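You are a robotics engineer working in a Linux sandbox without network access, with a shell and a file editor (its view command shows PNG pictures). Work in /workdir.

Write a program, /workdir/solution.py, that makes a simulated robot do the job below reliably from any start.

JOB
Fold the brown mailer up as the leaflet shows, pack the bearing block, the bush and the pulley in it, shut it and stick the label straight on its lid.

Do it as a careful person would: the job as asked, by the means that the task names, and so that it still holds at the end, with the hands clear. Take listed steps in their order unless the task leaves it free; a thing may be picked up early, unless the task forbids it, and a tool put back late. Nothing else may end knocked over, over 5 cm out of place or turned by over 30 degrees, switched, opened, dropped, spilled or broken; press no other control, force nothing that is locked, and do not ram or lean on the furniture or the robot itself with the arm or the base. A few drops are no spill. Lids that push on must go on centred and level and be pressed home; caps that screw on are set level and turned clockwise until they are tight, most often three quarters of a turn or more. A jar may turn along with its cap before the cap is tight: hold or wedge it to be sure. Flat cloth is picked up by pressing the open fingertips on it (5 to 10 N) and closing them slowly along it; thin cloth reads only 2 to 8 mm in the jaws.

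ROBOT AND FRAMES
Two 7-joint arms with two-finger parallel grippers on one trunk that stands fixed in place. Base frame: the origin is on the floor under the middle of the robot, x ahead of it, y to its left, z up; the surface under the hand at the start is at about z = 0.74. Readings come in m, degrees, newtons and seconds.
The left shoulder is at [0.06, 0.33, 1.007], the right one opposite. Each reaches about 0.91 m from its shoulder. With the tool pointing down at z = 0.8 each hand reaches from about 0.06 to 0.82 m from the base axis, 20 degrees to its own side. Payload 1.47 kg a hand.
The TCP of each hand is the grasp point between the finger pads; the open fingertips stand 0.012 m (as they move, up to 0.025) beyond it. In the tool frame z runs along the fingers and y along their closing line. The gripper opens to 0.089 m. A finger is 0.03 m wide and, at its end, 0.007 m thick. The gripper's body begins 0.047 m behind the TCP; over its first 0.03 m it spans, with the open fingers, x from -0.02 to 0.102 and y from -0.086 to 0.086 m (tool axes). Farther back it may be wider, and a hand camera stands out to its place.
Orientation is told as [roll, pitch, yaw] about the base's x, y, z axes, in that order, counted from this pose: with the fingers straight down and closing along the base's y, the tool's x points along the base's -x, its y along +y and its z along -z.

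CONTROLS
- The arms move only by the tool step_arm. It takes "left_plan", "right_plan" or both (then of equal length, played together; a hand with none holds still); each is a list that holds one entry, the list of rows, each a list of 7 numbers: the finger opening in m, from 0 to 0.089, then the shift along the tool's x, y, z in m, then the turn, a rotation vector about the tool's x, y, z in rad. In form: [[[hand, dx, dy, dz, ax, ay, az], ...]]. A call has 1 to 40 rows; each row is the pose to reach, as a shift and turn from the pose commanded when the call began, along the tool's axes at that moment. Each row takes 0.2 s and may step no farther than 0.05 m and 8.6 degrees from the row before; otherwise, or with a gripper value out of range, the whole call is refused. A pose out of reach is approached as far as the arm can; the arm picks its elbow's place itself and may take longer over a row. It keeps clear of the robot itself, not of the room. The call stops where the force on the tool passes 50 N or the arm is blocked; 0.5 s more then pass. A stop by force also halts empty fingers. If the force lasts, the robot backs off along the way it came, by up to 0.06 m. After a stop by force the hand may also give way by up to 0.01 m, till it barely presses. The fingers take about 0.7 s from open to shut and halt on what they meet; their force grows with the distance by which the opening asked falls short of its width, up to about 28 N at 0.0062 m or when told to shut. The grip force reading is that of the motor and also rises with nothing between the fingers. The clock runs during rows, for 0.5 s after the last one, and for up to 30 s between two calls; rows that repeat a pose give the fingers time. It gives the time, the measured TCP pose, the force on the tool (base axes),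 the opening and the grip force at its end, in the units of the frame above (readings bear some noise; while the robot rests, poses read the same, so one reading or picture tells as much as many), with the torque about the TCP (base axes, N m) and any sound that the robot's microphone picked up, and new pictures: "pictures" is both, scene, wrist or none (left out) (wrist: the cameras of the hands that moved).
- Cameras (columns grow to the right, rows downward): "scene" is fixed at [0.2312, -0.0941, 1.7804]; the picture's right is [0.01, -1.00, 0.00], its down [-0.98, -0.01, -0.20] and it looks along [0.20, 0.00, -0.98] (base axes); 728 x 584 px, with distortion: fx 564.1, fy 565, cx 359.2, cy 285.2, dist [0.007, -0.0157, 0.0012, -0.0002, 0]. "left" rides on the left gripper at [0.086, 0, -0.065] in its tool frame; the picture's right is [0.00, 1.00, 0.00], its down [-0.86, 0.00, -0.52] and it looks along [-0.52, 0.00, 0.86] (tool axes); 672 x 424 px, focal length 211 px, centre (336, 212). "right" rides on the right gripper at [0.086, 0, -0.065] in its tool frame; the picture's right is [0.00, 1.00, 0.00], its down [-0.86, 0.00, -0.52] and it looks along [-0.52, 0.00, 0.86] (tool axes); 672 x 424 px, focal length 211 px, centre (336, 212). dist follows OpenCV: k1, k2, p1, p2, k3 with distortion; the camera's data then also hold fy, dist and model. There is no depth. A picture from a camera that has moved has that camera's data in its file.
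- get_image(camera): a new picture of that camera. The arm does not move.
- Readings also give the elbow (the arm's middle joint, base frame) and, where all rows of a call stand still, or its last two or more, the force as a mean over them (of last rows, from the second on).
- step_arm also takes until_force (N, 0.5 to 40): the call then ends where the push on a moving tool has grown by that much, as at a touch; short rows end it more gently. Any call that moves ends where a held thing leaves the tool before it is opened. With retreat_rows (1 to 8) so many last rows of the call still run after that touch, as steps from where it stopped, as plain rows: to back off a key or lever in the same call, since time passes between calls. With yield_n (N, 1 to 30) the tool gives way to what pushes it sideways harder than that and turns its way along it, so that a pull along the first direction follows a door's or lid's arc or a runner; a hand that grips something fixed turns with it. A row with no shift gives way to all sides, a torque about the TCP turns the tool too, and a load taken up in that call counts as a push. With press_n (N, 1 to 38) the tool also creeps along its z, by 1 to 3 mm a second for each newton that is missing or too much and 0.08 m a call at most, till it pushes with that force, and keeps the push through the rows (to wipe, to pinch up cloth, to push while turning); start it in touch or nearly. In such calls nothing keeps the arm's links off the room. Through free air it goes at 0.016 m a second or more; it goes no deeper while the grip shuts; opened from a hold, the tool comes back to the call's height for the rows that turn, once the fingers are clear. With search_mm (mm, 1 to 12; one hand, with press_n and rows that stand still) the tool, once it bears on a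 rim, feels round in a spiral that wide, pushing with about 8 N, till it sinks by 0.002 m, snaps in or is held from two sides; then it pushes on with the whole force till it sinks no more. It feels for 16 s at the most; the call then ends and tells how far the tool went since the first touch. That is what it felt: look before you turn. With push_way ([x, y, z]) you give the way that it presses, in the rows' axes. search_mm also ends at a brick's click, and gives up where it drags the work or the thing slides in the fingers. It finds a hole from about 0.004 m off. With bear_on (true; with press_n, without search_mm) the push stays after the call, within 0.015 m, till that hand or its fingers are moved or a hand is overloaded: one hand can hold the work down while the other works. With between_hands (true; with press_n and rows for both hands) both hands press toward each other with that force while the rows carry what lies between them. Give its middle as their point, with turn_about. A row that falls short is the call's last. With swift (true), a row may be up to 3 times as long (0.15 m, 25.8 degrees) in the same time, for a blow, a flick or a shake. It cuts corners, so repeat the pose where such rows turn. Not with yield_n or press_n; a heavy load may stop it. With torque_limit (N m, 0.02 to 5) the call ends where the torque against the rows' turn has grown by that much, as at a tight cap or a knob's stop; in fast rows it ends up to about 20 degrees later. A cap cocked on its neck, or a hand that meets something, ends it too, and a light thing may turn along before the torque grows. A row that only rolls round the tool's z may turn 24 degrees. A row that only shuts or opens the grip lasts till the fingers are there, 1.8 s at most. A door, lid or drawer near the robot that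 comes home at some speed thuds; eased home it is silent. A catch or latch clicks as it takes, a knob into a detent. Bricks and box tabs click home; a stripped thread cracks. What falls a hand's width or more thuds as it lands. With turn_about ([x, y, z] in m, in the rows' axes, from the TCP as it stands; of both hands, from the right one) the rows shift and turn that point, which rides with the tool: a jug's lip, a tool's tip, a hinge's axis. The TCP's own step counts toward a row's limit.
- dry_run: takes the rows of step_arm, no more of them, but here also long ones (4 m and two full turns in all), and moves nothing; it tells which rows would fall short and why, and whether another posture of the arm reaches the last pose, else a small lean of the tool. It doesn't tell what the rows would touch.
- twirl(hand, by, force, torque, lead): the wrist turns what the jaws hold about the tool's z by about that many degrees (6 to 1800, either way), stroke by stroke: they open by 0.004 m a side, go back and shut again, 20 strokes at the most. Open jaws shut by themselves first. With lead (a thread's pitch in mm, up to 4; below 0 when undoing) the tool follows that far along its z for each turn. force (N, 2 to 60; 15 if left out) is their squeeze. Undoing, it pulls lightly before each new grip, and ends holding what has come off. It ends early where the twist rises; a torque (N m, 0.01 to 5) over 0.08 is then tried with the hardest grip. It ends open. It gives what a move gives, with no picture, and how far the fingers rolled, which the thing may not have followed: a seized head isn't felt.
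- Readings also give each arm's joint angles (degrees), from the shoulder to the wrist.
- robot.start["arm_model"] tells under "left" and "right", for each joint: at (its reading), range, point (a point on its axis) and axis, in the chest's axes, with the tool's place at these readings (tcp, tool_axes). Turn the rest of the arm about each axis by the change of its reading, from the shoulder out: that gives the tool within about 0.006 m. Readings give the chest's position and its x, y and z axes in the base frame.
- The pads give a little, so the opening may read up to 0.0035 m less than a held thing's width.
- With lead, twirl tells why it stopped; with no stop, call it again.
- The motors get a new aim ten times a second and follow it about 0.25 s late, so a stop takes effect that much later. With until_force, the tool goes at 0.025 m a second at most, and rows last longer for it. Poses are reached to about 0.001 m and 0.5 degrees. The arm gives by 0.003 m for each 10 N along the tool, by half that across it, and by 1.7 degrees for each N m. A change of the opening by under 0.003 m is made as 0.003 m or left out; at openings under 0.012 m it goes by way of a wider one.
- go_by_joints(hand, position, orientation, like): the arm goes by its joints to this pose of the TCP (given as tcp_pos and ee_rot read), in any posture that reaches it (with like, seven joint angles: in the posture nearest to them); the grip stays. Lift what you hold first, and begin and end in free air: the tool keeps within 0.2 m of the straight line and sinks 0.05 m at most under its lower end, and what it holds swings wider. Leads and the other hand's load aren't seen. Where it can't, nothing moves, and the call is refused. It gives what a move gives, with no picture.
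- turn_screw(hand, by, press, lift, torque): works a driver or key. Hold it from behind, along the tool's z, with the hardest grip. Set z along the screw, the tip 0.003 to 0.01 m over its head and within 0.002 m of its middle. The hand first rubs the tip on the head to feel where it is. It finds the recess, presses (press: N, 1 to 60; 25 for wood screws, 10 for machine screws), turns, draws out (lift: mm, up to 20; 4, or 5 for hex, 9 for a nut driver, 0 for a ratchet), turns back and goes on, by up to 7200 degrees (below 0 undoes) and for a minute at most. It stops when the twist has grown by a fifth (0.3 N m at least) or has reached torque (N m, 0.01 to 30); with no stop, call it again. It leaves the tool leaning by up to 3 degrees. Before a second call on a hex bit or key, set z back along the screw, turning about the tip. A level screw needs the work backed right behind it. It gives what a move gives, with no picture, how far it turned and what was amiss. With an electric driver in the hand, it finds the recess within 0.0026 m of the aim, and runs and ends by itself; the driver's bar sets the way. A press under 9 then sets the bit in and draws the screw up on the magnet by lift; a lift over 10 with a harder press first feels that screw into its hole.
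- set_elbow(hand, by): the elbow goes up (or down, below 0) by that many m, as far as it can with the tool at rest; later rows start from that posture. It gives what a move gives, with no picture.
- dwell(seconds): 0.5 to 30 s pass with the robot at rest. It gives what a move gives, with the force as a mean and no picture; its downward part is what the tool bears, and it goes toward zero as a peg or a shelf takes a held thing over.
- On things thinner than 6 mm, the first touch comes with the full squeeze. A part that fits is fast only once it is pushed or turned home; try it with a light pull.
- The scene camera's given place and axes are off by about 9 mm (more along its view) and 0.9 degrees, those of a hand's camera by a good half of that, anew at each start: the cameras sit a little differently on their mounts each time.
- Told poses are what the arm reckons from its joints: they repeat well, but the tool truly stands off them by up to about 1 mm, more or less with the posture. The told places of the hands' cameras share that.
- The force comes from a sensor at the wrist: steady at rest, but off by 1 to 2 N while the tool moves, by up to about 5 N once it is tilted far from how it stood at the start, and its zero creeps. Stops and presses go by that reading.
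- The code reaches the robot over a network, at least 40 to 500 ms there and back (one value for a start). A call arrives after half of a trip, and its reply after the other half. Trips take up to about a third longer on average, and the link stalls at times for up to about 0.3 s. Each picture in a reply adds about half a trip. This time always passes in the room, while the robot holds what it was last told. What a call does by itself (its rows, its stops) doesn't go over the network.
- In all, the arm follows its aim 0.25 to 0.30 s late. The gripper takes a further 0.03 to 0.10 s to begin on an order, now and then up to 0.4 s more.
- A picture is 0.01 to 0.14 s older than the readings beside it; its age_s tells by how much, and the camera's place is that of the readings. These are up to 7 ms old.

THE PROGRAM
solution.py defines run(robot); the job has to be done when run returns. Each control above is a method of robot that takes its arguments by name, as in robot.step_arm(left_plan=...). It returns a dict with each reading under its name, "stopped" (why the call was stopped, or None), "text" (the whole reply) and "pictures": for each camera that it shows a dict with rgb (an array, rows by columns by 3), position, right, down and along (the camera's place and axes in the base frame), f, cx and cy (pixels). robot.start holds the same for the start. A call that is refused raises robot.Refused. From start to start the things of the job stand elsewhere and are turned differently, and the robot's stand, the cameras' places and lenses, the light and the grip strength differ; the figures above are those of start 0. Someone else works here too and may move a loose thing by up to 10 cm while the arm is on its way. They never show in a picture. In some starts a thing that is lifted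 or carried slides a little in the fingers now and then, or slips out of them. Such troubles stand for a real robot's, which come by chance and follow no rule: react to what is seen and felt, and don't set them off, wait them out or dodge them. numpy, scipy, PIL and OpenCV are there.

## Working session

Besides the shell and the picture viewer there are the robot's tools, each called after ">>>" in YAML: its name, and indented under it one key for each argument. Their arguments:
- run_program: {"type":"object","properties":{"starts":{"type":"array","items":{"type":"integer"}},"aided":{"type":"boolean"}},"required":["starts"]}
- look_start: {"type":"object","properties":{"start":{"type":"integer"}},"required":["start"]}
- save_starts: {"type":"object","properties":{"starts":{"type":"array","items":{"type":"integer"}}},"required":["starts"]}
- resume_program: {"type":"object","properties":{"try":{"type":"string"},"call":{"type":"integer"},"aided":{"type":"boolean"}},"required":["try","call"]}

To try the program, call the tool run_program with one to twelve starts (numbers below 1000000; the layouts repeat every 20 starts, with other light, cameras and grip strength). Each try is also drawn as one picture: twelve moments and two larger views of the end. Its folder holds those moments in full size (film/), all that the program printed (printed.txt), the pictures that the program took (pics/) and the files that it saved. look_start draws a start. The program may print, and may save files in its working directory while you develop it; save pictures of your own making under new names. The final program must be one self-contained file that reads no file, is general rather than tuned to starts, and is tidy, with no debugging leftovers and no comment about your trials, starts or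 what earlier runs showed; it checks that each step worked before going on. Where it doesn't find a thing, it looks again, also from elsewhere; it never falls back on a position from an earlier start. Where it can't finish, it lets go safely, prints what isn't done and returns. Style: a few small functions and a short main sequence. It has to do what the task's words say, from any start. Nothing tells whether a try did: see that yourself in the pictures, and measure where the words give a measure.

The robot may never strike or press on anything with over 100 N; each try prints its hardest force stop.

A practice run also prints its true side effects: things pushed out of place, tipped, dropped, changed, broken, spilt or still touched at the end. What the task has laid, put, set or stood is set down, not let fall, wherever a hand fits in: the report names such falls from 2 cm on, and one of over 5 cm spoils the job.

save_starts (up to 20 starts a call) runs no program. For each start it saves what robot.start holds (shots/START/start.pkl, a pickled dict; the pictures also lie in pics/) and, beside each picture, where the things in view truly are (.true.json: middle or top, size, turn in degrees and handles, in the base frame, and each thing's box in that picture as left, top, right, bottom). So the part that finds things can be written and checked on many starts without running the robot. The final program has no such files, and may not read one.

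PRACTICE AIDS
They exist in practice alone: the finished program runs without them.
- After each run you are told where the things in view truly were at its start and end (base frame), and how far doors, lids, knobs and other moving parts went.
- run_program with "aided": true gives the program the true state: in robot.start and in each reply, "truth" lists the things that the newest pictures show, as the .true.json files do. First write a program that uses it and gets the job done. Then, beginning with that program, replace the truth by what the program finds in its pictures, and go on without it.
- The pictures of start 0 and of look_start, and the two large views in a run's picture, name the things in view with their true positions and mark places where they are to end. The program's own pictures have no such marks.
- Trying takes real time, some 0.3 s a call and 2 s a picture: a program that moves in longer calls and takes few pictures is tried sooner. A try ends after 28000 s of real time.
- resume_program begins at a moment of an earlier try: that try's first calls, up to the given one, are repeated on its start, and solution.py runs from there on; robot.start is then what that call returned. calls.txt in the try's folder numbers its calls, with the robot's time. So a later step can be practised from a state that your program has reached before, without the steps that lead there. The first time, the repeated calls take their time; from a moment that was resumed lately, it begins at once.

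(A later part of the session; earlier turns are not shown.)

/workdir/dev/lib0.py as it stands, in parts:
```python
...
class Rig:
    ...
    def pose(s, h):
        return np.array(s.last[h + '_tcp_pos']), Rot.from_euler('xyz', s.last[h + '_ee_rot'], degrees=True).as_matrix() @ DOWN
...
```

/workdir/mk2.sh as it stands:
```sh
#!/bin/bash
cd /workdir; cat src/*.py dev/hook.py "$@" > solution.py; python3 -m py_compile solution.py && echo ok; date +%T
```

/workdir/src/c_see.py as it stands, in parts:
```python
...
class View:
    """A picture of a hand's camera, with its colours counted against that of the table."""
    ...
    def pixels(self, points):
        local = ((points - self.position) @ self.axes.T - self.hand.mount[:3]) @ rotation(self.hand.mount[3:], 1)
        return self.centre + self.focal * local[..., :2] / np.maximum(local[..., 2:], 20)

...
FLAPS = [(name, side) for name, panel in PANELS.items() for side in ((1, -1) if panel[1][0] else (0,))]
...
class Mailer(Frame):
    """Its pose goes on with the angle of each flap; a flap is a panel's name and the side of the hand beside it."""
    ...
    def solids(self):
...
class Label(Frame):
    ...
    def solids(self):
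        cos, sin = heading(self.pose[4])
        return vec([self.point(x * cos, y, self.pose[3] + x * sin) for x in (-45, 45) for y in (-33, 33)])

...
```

>>> run_program:
  starts: [41,42,44,48,49,56,57]
  aided: false

```text
start 41: the program ran to its end; ended at 875 s after 403 calls; force stops 0; side effects: none; picture: runs/130_start41/film.png
truly, at the start (base frame, m): brown mailer middle [0.484, -0.053, 0.741], turned 29.0 degrees; bearing block middle [0.358, 0.299, 0.748], turned 106.0 degrees; brown mailer inside top [0.482, -0.05, 0.743], turned 29.0 degrees; bush middle [0.582, 0.371, 0.748], turned 116.0 degrees; pulley middle [0.556, 0.282, 0.748], turned 98.0 degrees; label middle [0.542, -0.422, 0.815], turned -76.0 degrees; brown mailer left front ear middle [0.421, -0.184, 0.741], turned to -0.0 degrees (shut 90.0, open 0.0); brown mailer left outer wall middle [0.37, -0.116, 0.741], turned to -0.0 degrees (shut 90.0, open 0.0); brown mailer front wall middle [0.525, -0.127, 0.741], turned to 0.0 degrees (shut 90.0, open 0.0); brown mailer left wall top middle [0.34, -0.133, 0.741], turned to -0.0 degrees (shut 90.0, open 0.0); brown mailer right lid wing middle [0.497, 0.149, 0.741], turned to 0.0 degrees (shut 90.0, open 0.0); brown mailer left inner wall middle [0.31, -0.15, 0.741], turned to 0.0 degrees (shut 90.0, open 0.0); brown mailer left back ear middle [0.339, -0.037, 0.741], turned to 0.0 degrees (shut 90.0, open 0.0); brown mailer back wall middle [0.442, 0.022, 0.741], turned to -0.0 degrees (shut 90.0, open 0.0); brown mailer tuck flap middle [0.362, 0.165, 0.741], turned to -0.0 degrees (shut 90.0, open 0.0); brown mailer right front ear middle [0.628, -0.069, 0.741], turned to -0.0 degrees (shut 90.0, open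 0.0)
truly, at the end (base frame, m): label middle [0.464, 0.014, 0.804], turned -94.0 degrees; brown mailer right wall top middle [0.467, 0.09, 0.805], turned to 85.7 degrees (shut 90.0, open 0.0); brown mailer left wall top middle [0.455, -0.1, 0.805], turned to 87.4 degrees (shut 90.0, open 0.0); brown mailer right outer wall middle [0.467, 0.093, 0.773], turned to 89.6 degrees (shut 90.0, open 0.0); brown mailer left outer wall middle [0.455, -0.103, 0.773], turned to 89.6 degrees (shut 90.0, open 0.0); brown mailer right lid wing middle [0.466, 0.081, 0.779], turned to 91.6 degrees (shut 90.0, open 0.0); brown mailer right inner wall middle [0.467, 0.086, 0.774], turned to 93.7 degrees (shut 90.0, open 0.0); brown mailer left inner wall middle [0.455, -0.096, 0.774], turned to 91.9 degrees (shut 90.0, open 0.0); brown mailer left lid wing middle [0.455, -0.089, 0.779], turned to 96.2 degrees (shut 90.0, open 0.0); brown mailer lid middle [0.461, -0.005, 0.802], turned to 91.3 degrees (shut 90.0, open 0.0); brown mailer front wall middle [0.515, -0.008, 0.773], turned to 89.2 degrees (shut 90.0, open 0.0); brown mailer back wall middle [0.408, -0.002, 0.773], turned to 91.2 degrees (shut 90.0, open 0.0); label feeder middle [0.59, -0.41, 0.777], turned -76.0 degrees; leaflet middle [0.878, 0.047, 0.873], turned -86.0 degrees
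truly, parts that move: brown mailer left front ear turns from 90 (shut) to 0 (open) degrees: -0 at the start, -8 to 163.3 on the way, 89.5 at the end; brown mailer left outer wall turns from 90 (shut) to 0 (open) degrees: -0 at the start, -0.1 to 90.4 on the way, 89.6 at the end; brown mailer front wall turns from 90 (shut) to 0 (open) degrees: 0 at the start, 0 to 140.3 on the way, 89.2 at the end; brown mailer left wall top turns from 90 (shut) to 0 (open) degrees: -0 at the start, -0.6 to 90.5 on the way, 87.4 at the end; brown mailer right lid wing turns from 90 (shut) to 0 (open) degrees: 0 at the start, 0 to 172 on the way, 91.6 at the end; brown mailer left inner wall turns from 90 (shut) to 0 (open) degrees: 0 at the start, -0.3 to 134.4 on the way, 91.9 at the end; brown mailer left back ear turns from 90 (shut) to 0 (open) degrees: 0 at the start, -24.3 to 161.8 on the way, 89.5 at the end; brown mailer back wall turns from 90 (shut) to 0 (open) degrees: -0 at the start, -0 to 146.5 on the way, 91.2 at the end
The mailer is folded, packed, shut and labelled.

start 42: the program ran to its end; ended at 810 s after 390 calls; force stops 0; side effects: none; picture: runs/130_start42/film.png
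truly, at the start (base frame, m): brown mailer middle [0.572, 0.009, 0.741], turned 157.0 degrees; bearing block middle [0.687, 0.416, 0.748], turned 42.0 degrees; brown mailer inside top [0.571, 0.005, 0.743], turned 157.0 degrees; bush middle [0.48, 0.245, 0.748], turned -42.0 degrees; pulley middle [0.708, 0.242, 0.748], turned -138.0 degrees; label middle [0.603, -0.288, 0.815], turned -111.0 degrees; brown mailer right front ear middle [0.495, 0.132, 0.741], turned to -0.0 degrees (shut 90.0, open 0.0); brown mailer right lid wing middle [0.405, -0.106, 0.741], turned to 0.0 degrees (shut 90.0, open 0.0); brown mailer right wall top middle [0.42, 0.072, 0.741], turned to 0.0 degrees (shut 90.0, open 0.0); brown mailer right inner wall middle [0.388, 0.085, 0.741], turned to 0.0 degrees (shut 90.0, open 0.0); brown mailer lid middle [0.507, -0.148, 0.741], turned to -0.0 degrees (shut 90.0, open 0.0); brown mailer right outer wall middle [0.452, 0.058, 0.741], turned to -0.0 degrees (shut 90.0, open 0.0); brown mailer right back ear middle [0.43, -0.024, 0.741], turned to 0.0 degrees (shut 90.0, open 0.0); brown mailer back wall middle [0.539, -0.071, 0.741], turned to -0.0 degrees (shut 90.0, open 0.0); brown mailer front wall middle [0.605, 0.087, 0.741], turned to 0.0 degrees (shut 90.0, open 0.0); brown mailer tuck flap middle [0.476, -0.222, 0.741], turned to -0.0 degrees (shut 90.0, open 0.0)
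truly, at the end (base frame, m): label middle [0.457, 0.114, 0.804], turned -84.0 degrees; brown mailer left wall top middle [0.465, -0.001, 0.805], turned to 85.2 degrees (shut 90.0, open 0.0); brown mailer right wall top middle [0.45, 0.189, 0.805], turned to 88.8 degrees (shut 90.0, open 0.0); brown mailer left outer wall middle [0.465, -0.004, 0.773], turned to 89.6 degrees (shut 90.0, open 0.0); brown mailer left lid wing middle [0.463, 0.008, 0.779], turned to 91.4 degrees (shut 90.0, open 0.0); brown mailer right outer wall middle [0.45, 0.192, 0.773], turned to 89.6 degrees (shut 90.0, open 0.0); brown mailer left inner wall middle [0.465, 0.003, 0.774], turned to 94.1 degrees (shut 90.0, open 0.0); brown mailer right lid wing middle [0.45, 0.18, 0.779], turned to 91.2 degrees (shut 90.0, open 0.0); brown mailer right inner wall middle [0.451, 0.185, 0.774], turned to 90.6 degrees (shut 90.0, open 0.0); brown mailer lid middle [0.457, 0.094, 0.802], turned to 91.3 degrees (shut 90.0, open 0.0); brown mailer front wall middle [0.512, 0.098, 0.773], turned to 89.2 degrees (shut 90.0, open 0.0); brown mailer back wall middle [0.405, 0.09, 0.773], turned to 91.2 degrees (shut 90.0, open 0.0); label feeder middle [0.65, -0.306, 0.777], turned -111.0 degrees
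truly, parts that move: brown mailer right front ear turns from 90 (shut) to 0 (open) degrees: -0 at the start, -1 to 161.8 on the way, 89.5 at the end; brown mailer right lid wing turns from 90 (shut) to 0 (open) degrees: 0 at the start, 0 to 172 on the way, 91.2 at the end; brown mailer right wall top turns from 90 (shut) to 0 (open) degrees: 0 at the start, -0.7 to 90.3 on the way, 88.8 at the end; brown mailer right inner wall turns from 90 (shut) to 0 (open) degrees: 0 at the start, -0.1 to 130 on the way, 90.6 at the end; brown mailer lid turns from 90 (shut) to 0 (open) degrees: -0 at the start, -4 to 91.4 on the way, 91.3 at the end; brown mailer right outer wall turns from 90 (shut) to 0 (open) degrees: -0 at the start, -0.1 to 90.4 on the way, 89.6 at the end; brown mailer right back ear turns from 90 (shut) to 0 (open) degrees: 0 at the start, -19.5 to 165 on the way, 89.5 at the end; brown mailer back wall turns from 90 (shut) to 0 (open) degrees: -0 at the start, -0 to 144.7 on the way, 91.2 at the end
The mailer is folded, packed, shut and labelled.

start 44: the program ran to its end; ended at 924 s after 422 calls; force stops 1, the hardest at 50 N; side effects: none; picture: runs/130_start44/film.png
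truly, at the start (base frame, m): brown mailer middle [0.404, 0.135, 0.741], turned -104.0 degrees; bearing block middle [0.618, 0.259, 0.748], turned -12.0 degrees; brown mailer inside top [0.407, 0.134, 0.743], turned -104.0 degrees; bush middle [0.514, 0.471, 0.748], turned -173.0 degrees; pulley middle [0.353, 0.366, 0.748], turned 162.0 degrees; label middle [0.559, -0.231, 0.815], turned -73.0 degrees; brown mailer right wall top middle [0.364, -0.026, 0.741], turned to 0.0 degrees (shut 90.0, open 0.0); brown mailer right inner wall middle [0.356, -0.059, 0.741], turned to 0.0 degrees (shut 90.0, open 0.0); brown mailer right outer wall middle [0.373, 0.008, 0.741], turned to -0.0 degrees (shut 90.0, open 0.0); brown mailer right back ear middle [0.457, -0.001, 0.741], turned to 0.0 degrees (shut 90.0, open 0.0); brown mailer left inner wall middle [0.451, 0.328, 0.741], turned to 0.0 degrees (shut 90.0, open 0.0); brown mailer right front ear middle [0.294, 0.039, 0.741], turned to -0.0 degrees (shut 90.0, open 0.0); brown mailer left wall top middle [0.443, 0.295, 0.741], turned to 0.0 degrees (shut 90.0, open 0.0); brown mailer right lid wing middle [0.542, -0.013, 0.741], turned to 0.0 degrees (shut 90.0, open 0.0); brown mailer back wall middle [0.487, 0.114, 0.741], turned to -0.0 degrees (shut 90.0, open 0.0); brown mailer left outer wall middle [0.434, 0.261, 0.741], turned to -0.0 degrees (shut 90.0, open 0.0)
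truly, at the end (base frame, m): brown mailer middle [0.455, 0.168, 0.741], turned 95.0 degrees; label middle [0.453, 0.185, 0.804], turned -86.0 degrees; brown mailer right wall top middle [0.446, 0.263, 0.805], turned to 87.0 degrees (shut 90.0, open 0.0); brown mailer left wall top middle [0.463, 0.073, 0.805], turned to 85.2 degrees (shut 90.0, open 0.0); brown mailer right outer wall middle [0.446, 0.266, 0.773], turned to 89.6 degrees (shut 90.0, open 0.0); brown mailer right lid wing middle [0.446, 0.254, 0.779], turned to 92.4 degrees (shut 90.0, open 0.0); brown mailer right inner wall middle [0.447, 0.259, 0.774], turned to 92.4 degrees (shut 90.0, open 0.0); brown mailer left outer wall middle [0.463, 0.07, 0.773], turned to 89.6 degrees (shut 90.0, open 0.0); brown mailer left inner wall middle [0.463, 0.077, 0.774], turned to 94.1 degrees (shut 90.0, open 0.0); brown mailer left lid wing middle [0.461, 0.082, 0.779], turned to 93.0 degrees (shut 90.0, open 0.0); brown mailer lid middle [0.454, 0.168, 0.802], turned to 91.3 degrees (shut 90.0, open 0.0); brown mailer front wall middle [0.509, 0.173, 0.773], turned to 89.2 degrees (shut 90.0, open 0.0); brown mailer back wall middle [0.401, 0.163, 0.773], turned to 91.2 degrees (shut 90.0, open 0.0); label feeder middle [0.607, -0.217, 0.777], turned -73.0 degrees
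truly, parts that move: brown mailer right wall top turns from 90 (shut) to 0 (open) degrees: 0 at the start, -0.6 to 88.4 on the way, 87 at the end; brown mailer right inner wall turns from 90 (shut) to 0 (open) degrees: 0 at the start, -0.2 to 130.9 on the way, 92.4 at the end; brown mailer right outer wall turns from 90 (shut) to 0 (open) degrees: -0 at the start, -0 to 90.4 on the way, 89.6 at the end; brown mailer right back ear turns from 90 (shut) to 0 (open) degrees: 0 at the start, -20.7 to 165.1 on the way, 89.5 at the end; brown mailer left inner wall turns from 90 (shut) to 0 (open) degrees: 0 at the start, 0 to 134.4 on the way, 94.1 at the end; brown mailer right front ear turns from 90 (shut) to 0 (open) degrees: -0 at the start, -0.9 to 163.1 on the way, 89.5 at the end; brown mailer left wall top turns from 90 (shut) to 0 (open) degrees: 0 at the start, -0.6 to 91.8 on the way, 85.2 at the end; brown mailer right lid wing turns from 90 (shut) to 0 (open) degrees: 0 at the start, 0 to 172 on the way, 92.4 at the end
start the creases: the arm was stopped: stopped in row 9 (right hand): the force on the tool passed its limit at 50 N (the readings are from after the stop); the commanded pose is now the measured one
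The mailer is folded, packed, shut and labelled.

start 48: the program ran to its end; ended at 790 s after 395 calls; force stops 0; side effects: none; picture: runs/130_start48/film.png
truly, at the start (base frame, m): brown mailer middle [0.448, -0.14, 0.741], turned -103.0 degrees; bearing block middle [0.615, 0.338, 0.748], turned 77.0 degrees; brown mailer inside top [0.452, -0.141, 0.743], turned -103.0 degrees; bush middle [0.685, 0.202, 0.748], turned -19.0 degrees; pulley middle [0.569, 0.095, 0.748], turned -25.0 degrees; label middle [0.522, -0.477, 0.815], turned -80.0 degrees; brown mailer right outer wall middle [0.418, -0.267, 0.741], turned to -0.0 degrees (shut 90.0, open 0.0); brown mailer right back ear middle [0.503, -0.275, 0.741], turned to 0.0 degrees (shut 90.0, open 0.0); brown mailer right wall top middle [0.41, -0.301, 0.741], turned to 0.0 degrees (shut 90.0, open 0.0); brown mailer right inner wall middle [0.402, -0.334, 0.741], turned to 0.0 degrees (shut 90.0, open 0.0); brown mailer right front ear middle [0.339, -0.237, 0.741], turned to -0.0 degrees (shut 90.0, open 0.0); brown mailer back wall middle [0.531, -0.16, 0.741], turned to -0.0 degrees (shut 90.0, open 0.0); brown mailer right lid wing middle [0.588, -0.286, 0.741], turned to 0.0 degrees (shut 90.0, open 0.0); brown mailer front wall middle [0.365, -0.121, 0.741], turned to 0.0 degrees (shut 90.0, open 0.0); brown mailer lid middle [0.613, -0.179, 0.741], turned to -0.0 degrees (shut 90.0, open 0.0); label feeder middle [0.571, -0.468, 0.777], turned -80.0 degrees
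truly, at the end (base frame, m): label middle [0.466, 0.012, 0.804], turned -90.0 degrees; brown mailer left wall top middle [0.465, -0.103, 0.805], turned to 87.9 degrees (shut 90.0, open 0.0); brown mailer right wall top middle [0.466, 0.088, 0.805], turned to 88.6 degrees (shut 90.0, open 0.0); brown mailer right outer wall middle [0.466, 0.091, 0.773], turned to 89.6 degrees (shut 90.0, open 0.0); brown mailer left outer wall middle [0.465, -0.106, 0.773], turned to 89.6 degrees (shut 90.0, open 0.0); brown mailer right lid wing middle [0.464, 0.079, 0.779], turned to 90.8 degrees (shut 90.0, open 0.0); brown mailer left lid wing middle [0.464, -0.094, 0.779], turned to 91.4 degrees (shut 90.0, open 0.0); brown mailer left inner wall middle [0.465, -0.099, 0.774], turned to 91.4 degrees (shut 90.0, open 0.0); brown mailer right inner wall middle [0.466, 0.084, 0.774], turned to 90.8 degrees (shut 90.0, open 0.0); brown mailer lid middle [0.465, -0.008, 0.802], turned to 91.4 degrees (shut 90.0, open 0.0); brown mailer front wall middle [0.52, -0.008, 0.773], turned to 89.2 degrees (shut 90.0, open 0.0); brown mailer back wall middle [0.412, -0.007, 0.773], turned to 91.2 degrees (shut 90.0, open 0.0); label feeder middle [0.571, -0.468, 0.777], turned -80.0 degrees; leaflet middle [0.885, -0.175, 0.873], turned -102.0 degrees
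truly, parts that move: brown mailer right outer wall turns from 90 (shut) to 0 (open) degrees: -0 at the start, -1.8 to 90.4 on the way, 89.6 at the end; brown mailer right back ear turns from 90 (shut) to 0 (open) degrees: 0 at the start, -21.9 to 166.2 on the way, 89.5 at the end; brown mailer right wall top turns from 90 (shut) to 0 (open) degrees: 0 at the start, 0 to 91.4 on the way, 88.6 at the end; brown mailer right inner wall turns from 90 (shut) to 0 (open) degrees: 0 at the start, -0.1 to 130.2 on the way, 90.8 at the end; brown mailer right front ear turns from 90 (shut) to 0 (open) degrees: -0 at the start, -1.1 to 162.6 on the way, 89.5 at the end; brown mailer back wall turns from 90 (shut) to 0 (open) degrees: -0 at the start, -0 to 145.6 on the way, 91.2 at the end; brown mailer right lid wing turns from 90 (shut) to 0 (open) degrees: 0 at the start, 0 to 172 on the way, 90.8 at the end; brown mailer front wall turns from 90 (shut) to 0 (open) degrees: 0 at the start, 0 to 140.9 on the way, 89.2 at the end
The mailer is folded, packed, shut and labelled.

start 49: the program ran to its end; ended at 821 s after 397 calls; force stops 0; side effects: none; picture: runs/130_start49/film.png
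truly, at the start (base frame, m): brown mailer middle [0.481, -0.018, 0.741], turned 7.0 degrees; bearing block middle [0.335, 0.265, 0.748], turned -49.0 degrees; brown mailer inside top [0.48, -0.014, 0.743], turned 7.0 degrees; bush middle [0.349, 0.419, 0.748], turned -90.0 degrees; pulley middle [0.576, 0.288, 0.748], turned -41.0 degrees; label middle [0.31, -0.226, 0.815], turned -118.0 degrees; brown mailer front wall middle [0.491, -0.102, 0.741], turned to 0.0 degrees (shut 90.0, open 0.0); brown mailer left front ear middle [0.373, -0.115, 0.741], turned to -0.0 degrees (shut 90.0, open 0.0); brown mailer left outer wall middle [0.352, -0.033, 0.741], turned to -0.0 degrees (shut 90.0, open 0.0); brown mailer back wall middle [0.47, 0.067, 0.741], turned to -0.0 degrees (shut 90.0, open 0.0); brown mailer left wall top middle [0.317, -0.037, 0.741], turned to 0.0 degrees (shut 90.0, open 0.0); brown mailer right front ear middle [0.609, -0.087, 0.741], turned to -0.0 degrees (shut 90.0, open 0.0); brown mailer left back ear middle [0.353, 0.052, 0.741], turned to 0.0 degrees (shut 90.0, open 0.0); label feeder middle [0.354, -0.25, 0.777], turned -118.0 degrees; brown mailer right outer wall middle [0.61, -0.002, 0.741], turned to -0.0 degrees (shut 90.0, open 0.0); brown mailer left inner wall middle [0.283, -0.041, 0.741], turned to 0.0 degrees (shut 90.0, open 0.0)
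truly, at the end (base frame, m): label middle [0.45, 0.175, 0.804], turned -86.0 degrees; brown mailer right wall top middle [0.445, 0.252, 0.805], turned to 86.0 degrees (shut 90.0, open 0.0); brown mailer left wall top middle [0.459, 0.062, 0.805], turned to 85.3 degrees (shut 90.0, open 0.0); brown mailer right outer wall middle [0.445, 0.255, 0.773], turned to 89.6 degrees (shut 90.0, open 0.0); brown mailer right lid wing middle [0.445, 0.243, 0.779], turned to 91.5 degrees (shut 90.0, open 0.0); brown mailer right inner wall middle [0.445, 0.248, 0.774], turned to 93.4 degrees (shut 90.0, open 0.0); brown mailer left outer wall middle [0.459, 0.059, 0.773], turned to 89.6 degrees (shut 90.0, open 0.0); brown mailer left lid wing middle [0.457, 0.071, 0.779], turned to 91.4 degrees (shut 90.0, open 0.0); brown mailer left inner wall middle [0.459, 0.066, 0.774], turned to 94.0 degrees (shut 90.0, open 0.0); brown mailer lid middle [0.452, 0.157, 0.802], turned to 91.3 degrees (shut 90.0, open 0.0); brown mailer front wall middle [0.506, 0.161, 0.773], turned to 89.2 degrees (shut 90.0, open 0.0); brown mailer back wall middle [0.399, 0.153, 0.773], turned to 91.2 degrees (shut 90.0, open 0.0); label feeder middle [0.354, -0.25, 0.777], turned -118.0 degrees; leaflet middle [0.848, 0.0, 0.873], turned -102.0 degrees
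truly, parts that move: brown mailer front wall turns from 90 (shut) to 0 (open) degrees: 0 at the start, 0 to 140.8 on the way, 89.2 at the end; brown mailer left front ear turns from 90 (shut) to 0 (open) degrees: -0 at the start, -9.1 to 161.6 on the way, 89.5 at the end; brown mailer left outer wall turns from 90 (shut) to 0 (open) degrees: -0 at the start, -0.1 to 90.4 on the way, 89.6 at the end; brown mailer back wall turns from 90 (shut) to 0 (open) degrees: -0 at the start, -0 to 143.2 on the way, 91.2 at the end; brown mailer left wall top turns from 90 (shut) to 0 (open) degrees: 0 at the start, -0.5 to 92 on the way, 85.3 at the end; brown mailer right front ear turns from 90 (shut) to 0 (open) degrees: -0 at the start, -1 to 161.5 on the way, 89.5 at the end; brown mailer left back ear turns from 90 (shut) to 0 (open) degrees: 0 at the start, -14.8 to 164.8 on the way, 89.5 at the end; brown mailer right outer wall turns from 90 (shut) to 0 (open) degrees: -0 at the start, -0.1 to 90.4 on the way, 89.6 at the end
The mailer is folded, packed, shut and labelled.

start 56: the program ran to its end; ended at 746 s after 372 calls; force stops 0; side effects: none; picture: runs/130_start56/film.png
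truly, at the start (base frame, m): brown mailer middle [0.513, 0.027, 0.741], turned 136.0 degrees; bearing block middle [0.321, 0.324, 0.748], turned 22.0 degrees; brown mailer inside top [0.51, 0.024, 0.743], turned 136.0 degrees; bush middle [0.435, 0.433, 0.748], turned 132.0 degrees; pulley middle [0.582, 0.345, 0.748], turned -136.0 degrees; label middle [0.416, -0.36, 0.815], turned -90.0 degrees; brown mailer lid middle [0.395, -0.095, 0.741], turned to -0.0 degrees (shut 90.0, open 0.0); brown mailer back wall middle [0.454, -0.035, 0.741], turned to -0.0 degrees (shut 90.0, open 0.0); brown mailer right lid wing middle [0.316, -0.019, 0.741], turned to 0.0 degrees (shut 90.0, open 0.0); brown mailer right back ear middle [0.369, 0.049, 0.741], turned to 0.0 degrees (shut 90.0, open 0.0); brown mailer tuck flap middle [0.34, -0.153, 0.741], turned to -0.0 degrees (shut 90.0, open 0.0); brown mailer right front ear middle [0.486, 0.17, 0.741], turned to -0.0 degrees (shut 90.0, open 0.0); brown mailer left lid wing middle [0.475, -0.172, 0.741], turned to 0.0 degrees (shut 90.0, open 0.0); brown mailer right outer wall middle [0.419, 0.117, 0.741], turned to -0.0 degrees (shut 90.0, open 0.0); brown mailer left back ear middle [0.54, -0.116, 0.741], turned to 0.0 degrees (shut 90.0, open 0.0); brown mailer right inner wall middle [0.37, 0.165, 0.741], turned to 0.0 degrees (shut 90.0, open 0.0)
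truly, at the end (base frame, m): label middle [0.462, 0.039, 0.804], turned -92.0 degrees; brown mailer left wall top middle [0.455, -0.074, 0.805], turned to 87.3 degrees (shut 90.0, open 0.0); brown mailer right wall top middle [0.463, 0.116, 0.805], turned to 88.0 degrees (shut 90.0, open 0.0); brown mailer left outer wall middle [0.455, -0.078, 0.773], turned to 89.6 degrees (shut 90.0, open 0.0); brown mailer right outer wall middle [0.464, 0.119, 0.773], turned to 89.6 degrees (shut 90.0, open 0.0); brown mailer left lid wing middle [0.454, -0.066, 0.779], turned to 91.4 degrees (shut 90.0, open 0.0); brown mailer left inner wall middle [0.455, -0.071, 0.774], turned to 92.1 degrees (shut 90.0, open 0.0); brown mailer right inner wall middle [0.463, 0.112, 0.774], turned to 91.4 degrees (shut 90.0, open 0.0); label feeder middle [0.466, -0.36, 0.777], turned -90.0 degrees; brown mailer lid middle [0.459, 0.021, 0.802], turned to 91.3 degrees (shut 90.0, open 0.0); brown mailer front wall middle [0.513, 0.018, 0.773], turned to 89.2 degrees (shut 90.0, open 0.0); brown mailer back wall middle [0.406, 0.023, 0.773], turned to 91.2 degrees (shut 90.0, open 0.0); leaflet middle [0.824, 0.0, 0.873], turned -90.0 degrees
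truly, parts that move: brown mailer lid turns from 90 (shut) to 0 (open) degrees: -0 at the start, -6.4 to 91.3 on the way, 91.3 at the end; brown mailer back wall turns from 90 (shut) to 0 (open) degrees: -0 at the start, -0 to 146.4 on the way, 91.2 at the end; brown mailer right lid wing turns from 90 (shut) to 0 (open) degrees: 0 at the start, 0 to 172 on the way, 91.5 at the end; brown mailer right back ear turns from 90 (shut) to 0 (open) degrees: 0 at the start, -24.3 to 165.3 on the way, 89.5 at the end; brown mailer tuck flap turns from 90 (shut) to 0 (open) degrees: -0 at the start, -0 to 118.9 on the way, 88.3 at the end; brown mailer right front ear turns from 90 (shut) to 0 (open) degrees: -0 at the start, -1 to 164 on the way, 89.5 at the end; brown mailer left lid wing turns from 90 (shut) to 0 (open) degrees: 0 at the start, -9.9 to 172 on the way, 91.4 at the end; brown mailer right outer wall turns from 90 (shut) to 0 (open) degrees: -0 at the start, -0 to 90.4 on the way, 89.6 at the end
The mailer is folded, packed, shut and labelled.

start 57: the program ran to its end; ended at 944 s after 435 calls; force stops 0; side effects: none; picture: runs/130_start57/film.png
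truly, at the start (base frame, m): brown mailer middle [0.473, 0.022, 0.741], turned -85.0 degrees; bearing block middle [0.496, 0.302, 0.748], turned 92.0 degrees; brown mailer inside top [0.477, 0.022, 0.743], turned -85.0 degrees; bush middle [0.608, 0.188, 0.748], turned 167.0 degrees; pulley middle [0.346, 0.29, 0.748], turned -176.0 degrees; label middle [0.515, -0.321, 0.815], turned -123.0 degrees; brown mailer right outer wall middle [0.483, -0.107, 0.741], turned to -0.0 degrees (shut 90.0, open 0.0); brown mailer right front ear middle [0.398, -0.103, 0.741], turned to -0.0 degrees (shut 90.0, open 0.0); brown mailer right wall top middle [0.486, -0.142, 0.741], turned to 0.0 degrees (shut 90.0, open 0.0); brown mailer left inner wall middle [0.457, 0.221, 0.741], turned to 0.0 degrees (shut 90.0, open 0.0); brown mailer left wall top middle [0.46, 0.186, 0.741], turned to 0.0 degrees (shut 90.0, open 0.0); brown mailer front wall middle [0.388, 0.015, 0.741], turned to 0.0 degrees (shut 90.0, open 0.0); brown mailer left outer wall middle [0.463, 0.152, 0.741], turned to -0.0 degrees (shut 90.0, open 0.0); brown mailer right back ear middle [0.566, -0.09, 0.741], turned to 0.0 degrees (shut 90.0, open 0.0); brown mailer right inner wall middle [0.489, -0.176, 0.741], turned to 0.0 degrees (shut 90.0, open 0.0); brown mailer left front ear middle [0.38, 0.134, 0.741], turned to -0.0 degrees (shut 90.0, open 0.0)
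truly, at the end (base frame, m): brown mailer middle [0.454, 0.069, 0.741], turned 96.0 degrees; bearing block middle [0.45, 0.117, 0.751], turned -175.0 degrees; brown mailer inside top [0.45, 0.069, 0.743], turned 96.0 degrees; bush middle [0.429, 0.066, 0.751], turned 172.0 degrees; pulley middle [0.469, 0.025, 0.751], turned -168.0 degrees; label middle [0.515, -0.321, 0.815], turned -123.0 degrees; brown mailer left lid wing middle [0.43, -0.016, 0.858], turned to 101.2 degrees (shut 90.0, open 0.0); brown mailer right lid wing middle [0.387, 0.173, 0.857], turned to 0.1 degrees (shut 90.0, open 0.0); brown mailer left wall top middle [0.464, -0.026, 0.805], turned to 86.3 degrees (shut 90.0, open 0.0); brown mailer right wall top middle [0.444, 0.164, 0.805], turned to 86.5 degrees (shut 90.0, open 0.0); brown mailer tuck flap middle [0.421, 0.066, 0.924], turned to 58.0 degrees (shut 90.0, open 0.0); brown mailer left outer wall middle [0.464, -0.029, 0.773], turned to 89.6 degrees (shut 90.0, open 0.0); brown mailer right front ear middle [0.474, 0.167, 0.772], turned to 89.5 degrees (shut 90.0, open 0.0); brown mailer right outer wall middle [0.443, 0.167, 0.773], turned to 89.6 degrees (shut 90.0, open 0.0); brown mailer left inner wall middle [0.463, -0.022, 0.774], turned to 93.0 degrees (shut 90.0, open 0.0); brown mailer right inner wall middle [0.444, 0.16, 0.774], turned to 92.8 degrees (shut 90.0, open 0.0)
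truly, parts that move: brown mailer right outer wall turns from 90 (shut) to 0 (open) degrees: -0 at the start, -0.1 to 90.7 on the way, 89.6 at the end; brown mailer right front ear turns from 90 (shut) to 0 (open) degrees: -0 at the start, -1.1 to 160.2 on the way, 89.5 at the end; brown mailer right wall top turns from 90 (shut) to 0 (open) degrees: 0 at the start, -0.6 to 87.3 on the way, 86.5 at the end; brown mailer left inner wall turns from 90 (shut) to 0 (open) degrees: 0 at the start, 0 to 134.1 on the way, 93 at the end; brown mailer left wall top turns from 90 (shut) to 0 (open) degrees: 0 at the start, -0.6 to 89.1 on the way, 86.3 at the end; brown mailer front wall turns from 90 (shut) to 0 (open) degrees: 0 at the start, 0 to 139.7 on the way, 89.6 at the end; brown mailer left outer wall turns from 90 (shut) to 0 (open) degrees: -0 at the start, -0.2 to 90.4 on the way, 89.6 at the end; brown mailer right back ear turns from 90 (shut) to 0 (open) degrees: 0 at the start, -20.8 to 164.7 on the way, 89.5 at the end
lock a side wall: the tabs did not click
Gave up: could not bend the wing. Not done: shut the lid, stick the label on.
```

```bash
cd /workdir && ls runs/130_start57/pics | tail -24; cat mont.py; ./mk2.sh
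```

```text
443_right.json
443_right.png
450_left.json
450_left.png
451_right.json
451_right.png
454_right.json
454_right.png
460_left.json
460_left.png
461_right.json
461_right.png
465_right.json
465_right.png
471_left.json
471_left.png
472_right.json
472_right.png
475_right.json
475_right.png
482_left.json
482_left.png
483_right.json
483_right.png
import sys,glob
from PIL import Image
# usage: mont.py cols scale files...
cols=int(sys.argv[1]); sc=float(sys.argv[2]); ims=[]
for f in sys.argv[3:]:
    box=None
    if ':' in f: f,b=f.split(':'); box=tuple(map(int,b.split(',')))
    for ff in sorted(glob.glob(f)):
        im=Image.open(ff).convert('RGB')
        if box: im=im.crop(box)
        ims.append(im.resize((int(im.width*sc),int(im.height*sc)),Image.LANCZOS))
w=max(i.width for i in ims); h=max(i.height for i in ims)
W=Image.new('RGB',(w*cols,h*((len(ims)+cols-1)//cols)))
for i,im in enumerate(ims): W.paste(im,((i%cols)*w,(i//cols)*h))
W.save('/workdir/pics/a.png'); print(W.size,len(ims))
ok
20:24:00
```

>>> run_program:
  starts: [57]
  aided: true

```text
start 57: the program ran to its end; ended at 757 s after 354 calls; force stops 0; side effects: none; picture: runs/131_start57/film.png
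truly, at the start (base frame, m): brown mailer middle [0.473, 0.022, 0.741], turned -85.0 degrees; bearing block middle [0.496, 0.302, 0.748], turned 92.0 degrees; brown mailer inside top [0.477, 0.022, 0.743], turned -85.0 degrees; bush middle [0.608, 0.188, 0.748], turned 167.0 degrees; pulley middle [0.346, 0.29, 0.748], turned -176.0 degrees; label middle [0.515, -0.321, 0.815], turned -123.0 degrees; brown mailer right outer wall middle [0.483, -0.107, 0.741], turned to -0.0 degrees (shut 90.0, open 0.0); brown mailer right front ear middle [0.398, -0.103, 0.741], turned to -0.0 degrees (shut 90.0, open 0.0); brown mailer right wall top middle [0.486, -0.142, 0.741], turned to 0.0 degrees (shut 90.0, open 0.0); brown mailer left inner wall middle [0.457, 0.221, 0.741], turned to 0.0 degrees (shut 90.0, open 0.0); brown mailer left wall top middle [0.46, 0.186, 0.741], turned to 0.0 degrees (shut 90.0, open 0.0); brown mailer front wall middle [0.388, 0.015, 0.741], turned to 0.0 degrees (shut 90.0, open 0.0); brown mailer left outer wall middle [0.463, 0.152, 0.741], turned to -0.0 degrees (shut 90.0, open 0.0); brown mailer right back ear middle [0.566, -0.09, 0.741], turned to 0.0 degrees (shut 90.0, open 0.0); brown mailer right inner wall middle [0.489, -0.176, 0.741], turned to 0.0 degrees (shut 90.0, open 0.0); brown mailer left front ear middle [0.38, 0.134, 0.741], turned to -0.0 degrees (shut 90.0, open 0.0)
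truly, at the end (base frame, m): brown mailer middle [0.467, 0.066, 0.741], turned 94.0 degrees; bearing block middle [0.465, 0.115, 0.751], turned -177.0 degrees; brown mailer inside top [0.463, 0.066, 0.743], turned 94.0 degrees; bush middle [0.444, 0.064, 0.751], turned 170.0 degrees; pulley middle [0.48, 0.022, 0.751], turned -171.0 degrees; label middle [0.515, -0.321, 0.815], turned -123.0 degrees; brown mailer right lid wing middle [0.407, 0.173, 0.857], turned to 0.3 degrees (shut 90.0, open 0.0); brown mailer left lid wing middle [0.442, -0.018, 0.857], turned to 102.0 degrees (shut 90.0, open 0.0); brown mailer left wall top middle [0.473, -0.029, 0.805], turned to 85.1 degrees (shut 90.0, open 0.0); brown mailer right wall top middle [0.461, 0.161, 0.805], turned to 85.6 degrees (shut 90.0, open 0.0); brown mailer tuck flap middle [0.438, 0.064, 0.923], turned to 60.1 degrees (shut 90.0, open 0.0); brown mailer left outer wall middle [0.473, -0.032, 0.773], turned to 89.6 degrees (shut 90.0, open 0.0); brown mailer right outer wall middle [0.46, 0.164, 0.773], turned to 89.6 degrees (shut 90.0, open 0.0); brown mailer right front ear middle [0.491, 0.163, 0.772], turned to 89.5 degrees (shut 90.0, open 0.0); brown mailer left inner wall middle [0.472, -0.025, 0.774], turned to 94.2 degrees (shut 90.0, open 0.0); brown mailer left front ear middle [0.503, -0.027, 0.772], turned to 89.5 degrees (shut 90.0, open 0.0)
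truly, parts that move: brown mailer right outer wall turns from 90 (shut) to 0 (open) degrees: -0 at the start, -0.1 to 90.4 on the way, 89.6 at the end; brown mailer right front ear turns from 90 (shut) to 0 (open) degrees: -0 at the start, -1.1 to 159.3 on the way, 89.5 at the end; brown mailer right wall top turns from 90 (shut) to 0 (open) degrees: 0 at the start, -0.5 to 87.3 on the way, 85.6 at the end; brown mailer left inner wall turns from 90 (shut) to 0 (open) degrees: 0 at the start, 0 to 134.5 on the way, 94.2 at the end; brown mailer left wall top turns from 90 (shut) to 0 (open) degrees: 0 at the start, -0.6 to 87.4 on the way, 85.1 at the end; brown mailer front wall turns from 90 (shut) to 0 (open) degrees: 0 at the start, 0 to 139.7 on the way, 89.6 at the end; brown mailer left outer wall turns from 90 (shut) to 0 (open) degrees: -0 at the start, -0.2 to 90.4 on the way, 89.6 at the end; brown mailer right back ear turns from 90 (shut) to 0 (open) degrees: 0 at the start, -17.9 to 164.5 on the way, 89.5 at the end
survey err [-0.6 -0.2] 0.1 [0.9, 0.89, 0.79, 0.75, 0.85, 0.85] [ -3.3   4.9 -14.9  -0.   -0.3  -0.2] [1.5 3.9 3.8 0.  0.5 0.4]
55 t=106 LOOK confirm<slide [0.78, 0.14] BAD at [438.  -17.   27.3] tilt 0 err [-2.9  0.7  0. ] 
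309 t=629 LOOK inspect<bend [0.73, 0.89] BAD at [466.   64.   91.7] tilt 0 err [0.1 0.3 0.1] t=60/-99 rR=90/86 rL=90/86 iwR=90/94 iwL=90/94 wR=19/91
319 t=660 LOOK inspect<bend [0.7, 0.8] BAD at [466.   65.   91.7] tilt 0 err [-0.6  0.7  0.1] t=60/-99 rR=90/86 rL=90/86 iwR=90/94 iwL=90/94 wR=20/97
329 t=691 LOOK inspect<bend [0.75, 0.82] BAD at [466.   65.   91.7] tilt 0 err [-0.2  1.1  0.1] t=60/-99 rR=90/86 rL=90/86 iwR=90/94 iwL=90/94 wR=20/99
339 t=720 LOOK inspect<bend [0.65, 0.8] BAD at [465.   66.   92.3] tilt 0 err [-0.8  0.8 -0.3] t=60/-99 rR=90/85 rL=90/86 iwR=90/94 iwL=90/94 wR=20/101
350 t=753 LOOK inspect<bend [0.77, 0.75] BAD at [467.   66.   93.4] tilt 0 err [-0.5 -0.1  0.7] t=60/-99 rR=90/85 rL=90/86 iwR=90/94 iwL=90/94 wR=15/102
Gave up: could not bend the wing. Not done: shut the lid, stick the label on.
steps intplac@44 thecrea@60 bacwall@90 frowall@102 earin@115 earin@130 sidwall@145 sidwall@190 beabloc@220 thebush@240 thepull@260 thetuck@289 thewing@299 end@354
label [-389.2  -24.7] yaw -36 [0.815, 0.816]
```

```bash
cd /workdir && ls *.py; ls runs/131_start57/v3*.pkl; cat > t20.py <<'E'
import pickle,sys,glob,numpy as np,cv2
exec(''.join(open(f).read() for f in sorted(glob.glob('src/*.py'))))
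class FH(Hand):
    def __init__(s,rig,name): s.rig,s.name=rig,name; s.side=1 if name=='right' else -1
    def opening(s): return s.op
class FR(Rig):
    def __init__(s): s.hands=s.left,s.right=FH(s,'left'),FH(s,'right')
def load(f):
    d=pickle.load(open(f,'rb')); rig=FR(); views=[]
    for h,m,w in zip(rig.hands,d['mounts'],d['whites']): h.mount,h.white=m,w
    for v in d['views']:
        for h,s,o in zip(rig.hands,v['stances'],v['openings']): h.stance,h.op=s,o
        p=dict(v['pic']); p['rgb']=cv2.imdecode(np.frombuffer(p['png'],'u1'),1)
        views.append(View(getattr(rig,v['hand']),p)); views[-1].rgb=p['rgb']
    box=Mailer(0,0,0); box.pose[:]=d['pose']; box.loose=set(d.get('loose',()))
    return d,views,box
def draw(views,box,crop=(186,100,486,380),sc=2):
    out=[]
    for v in views:
        row=[]
        for im in (v.rgb[...,::-1].copy(), np.uint8(np.stack([v.bare*200,v.dark*120,v.card*255],-1)*(0.4+0.6*v.clear[...,None]))):
            im=cv2.resize(im,None,fx=sc,fy=sc,interpolation=cv2.INTER_NEAREST)
            for flap,c in zip(FLAPS,v.pixels(box.solids())):
                if flap[0] in ('wing','lid','tuck'): cv2.polylines(im,[cv2.convexHull(np.int32(sc*c))],True,(0,255,0),1)
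            row.append(im[sc*crop[1]:sc*crop[3],sc*crop[0]:sc*crop[2]])
        out.append(np.hstack(row))
    cv2.imwrite('pics/a.png',np.vstack(out))
if __name__=='__main__':
    d,views,box=load(sys.argv[1]); print(d['tag'],d['worked'],box.pose.round())
    draw(views,box,crop=(150,60,500,330))
E
python3 t20.py runs/131_start57/v309.pkl
```

```text
ed.py
geo.py
mont.py
rect.py
solution.py
t1.py
t2.py
t3.py
t4.py
t5.py
t6.py
tab.py
runs/131_start57/v302.pkl
runs/131_start57/v309.pkl
runs/131_start57/v312.pkl
runs/131_start57/v319.pkl
runs/131_start57/v322.pkl
runs/131_start57/v329.pkl
runs/131_start57/v332.pkl
runs/131_start57/v339.pkl
runs/131_start57/v342.pkl
runs/131_start57/v350.pkl
inspect<bend [('wing', 1)] [466.  63.  92.   0.  90.  90.   0.  60.  90.  90.  90.  90.  90.  90.
  90.  90.  90.  90.  93.   0.]
```

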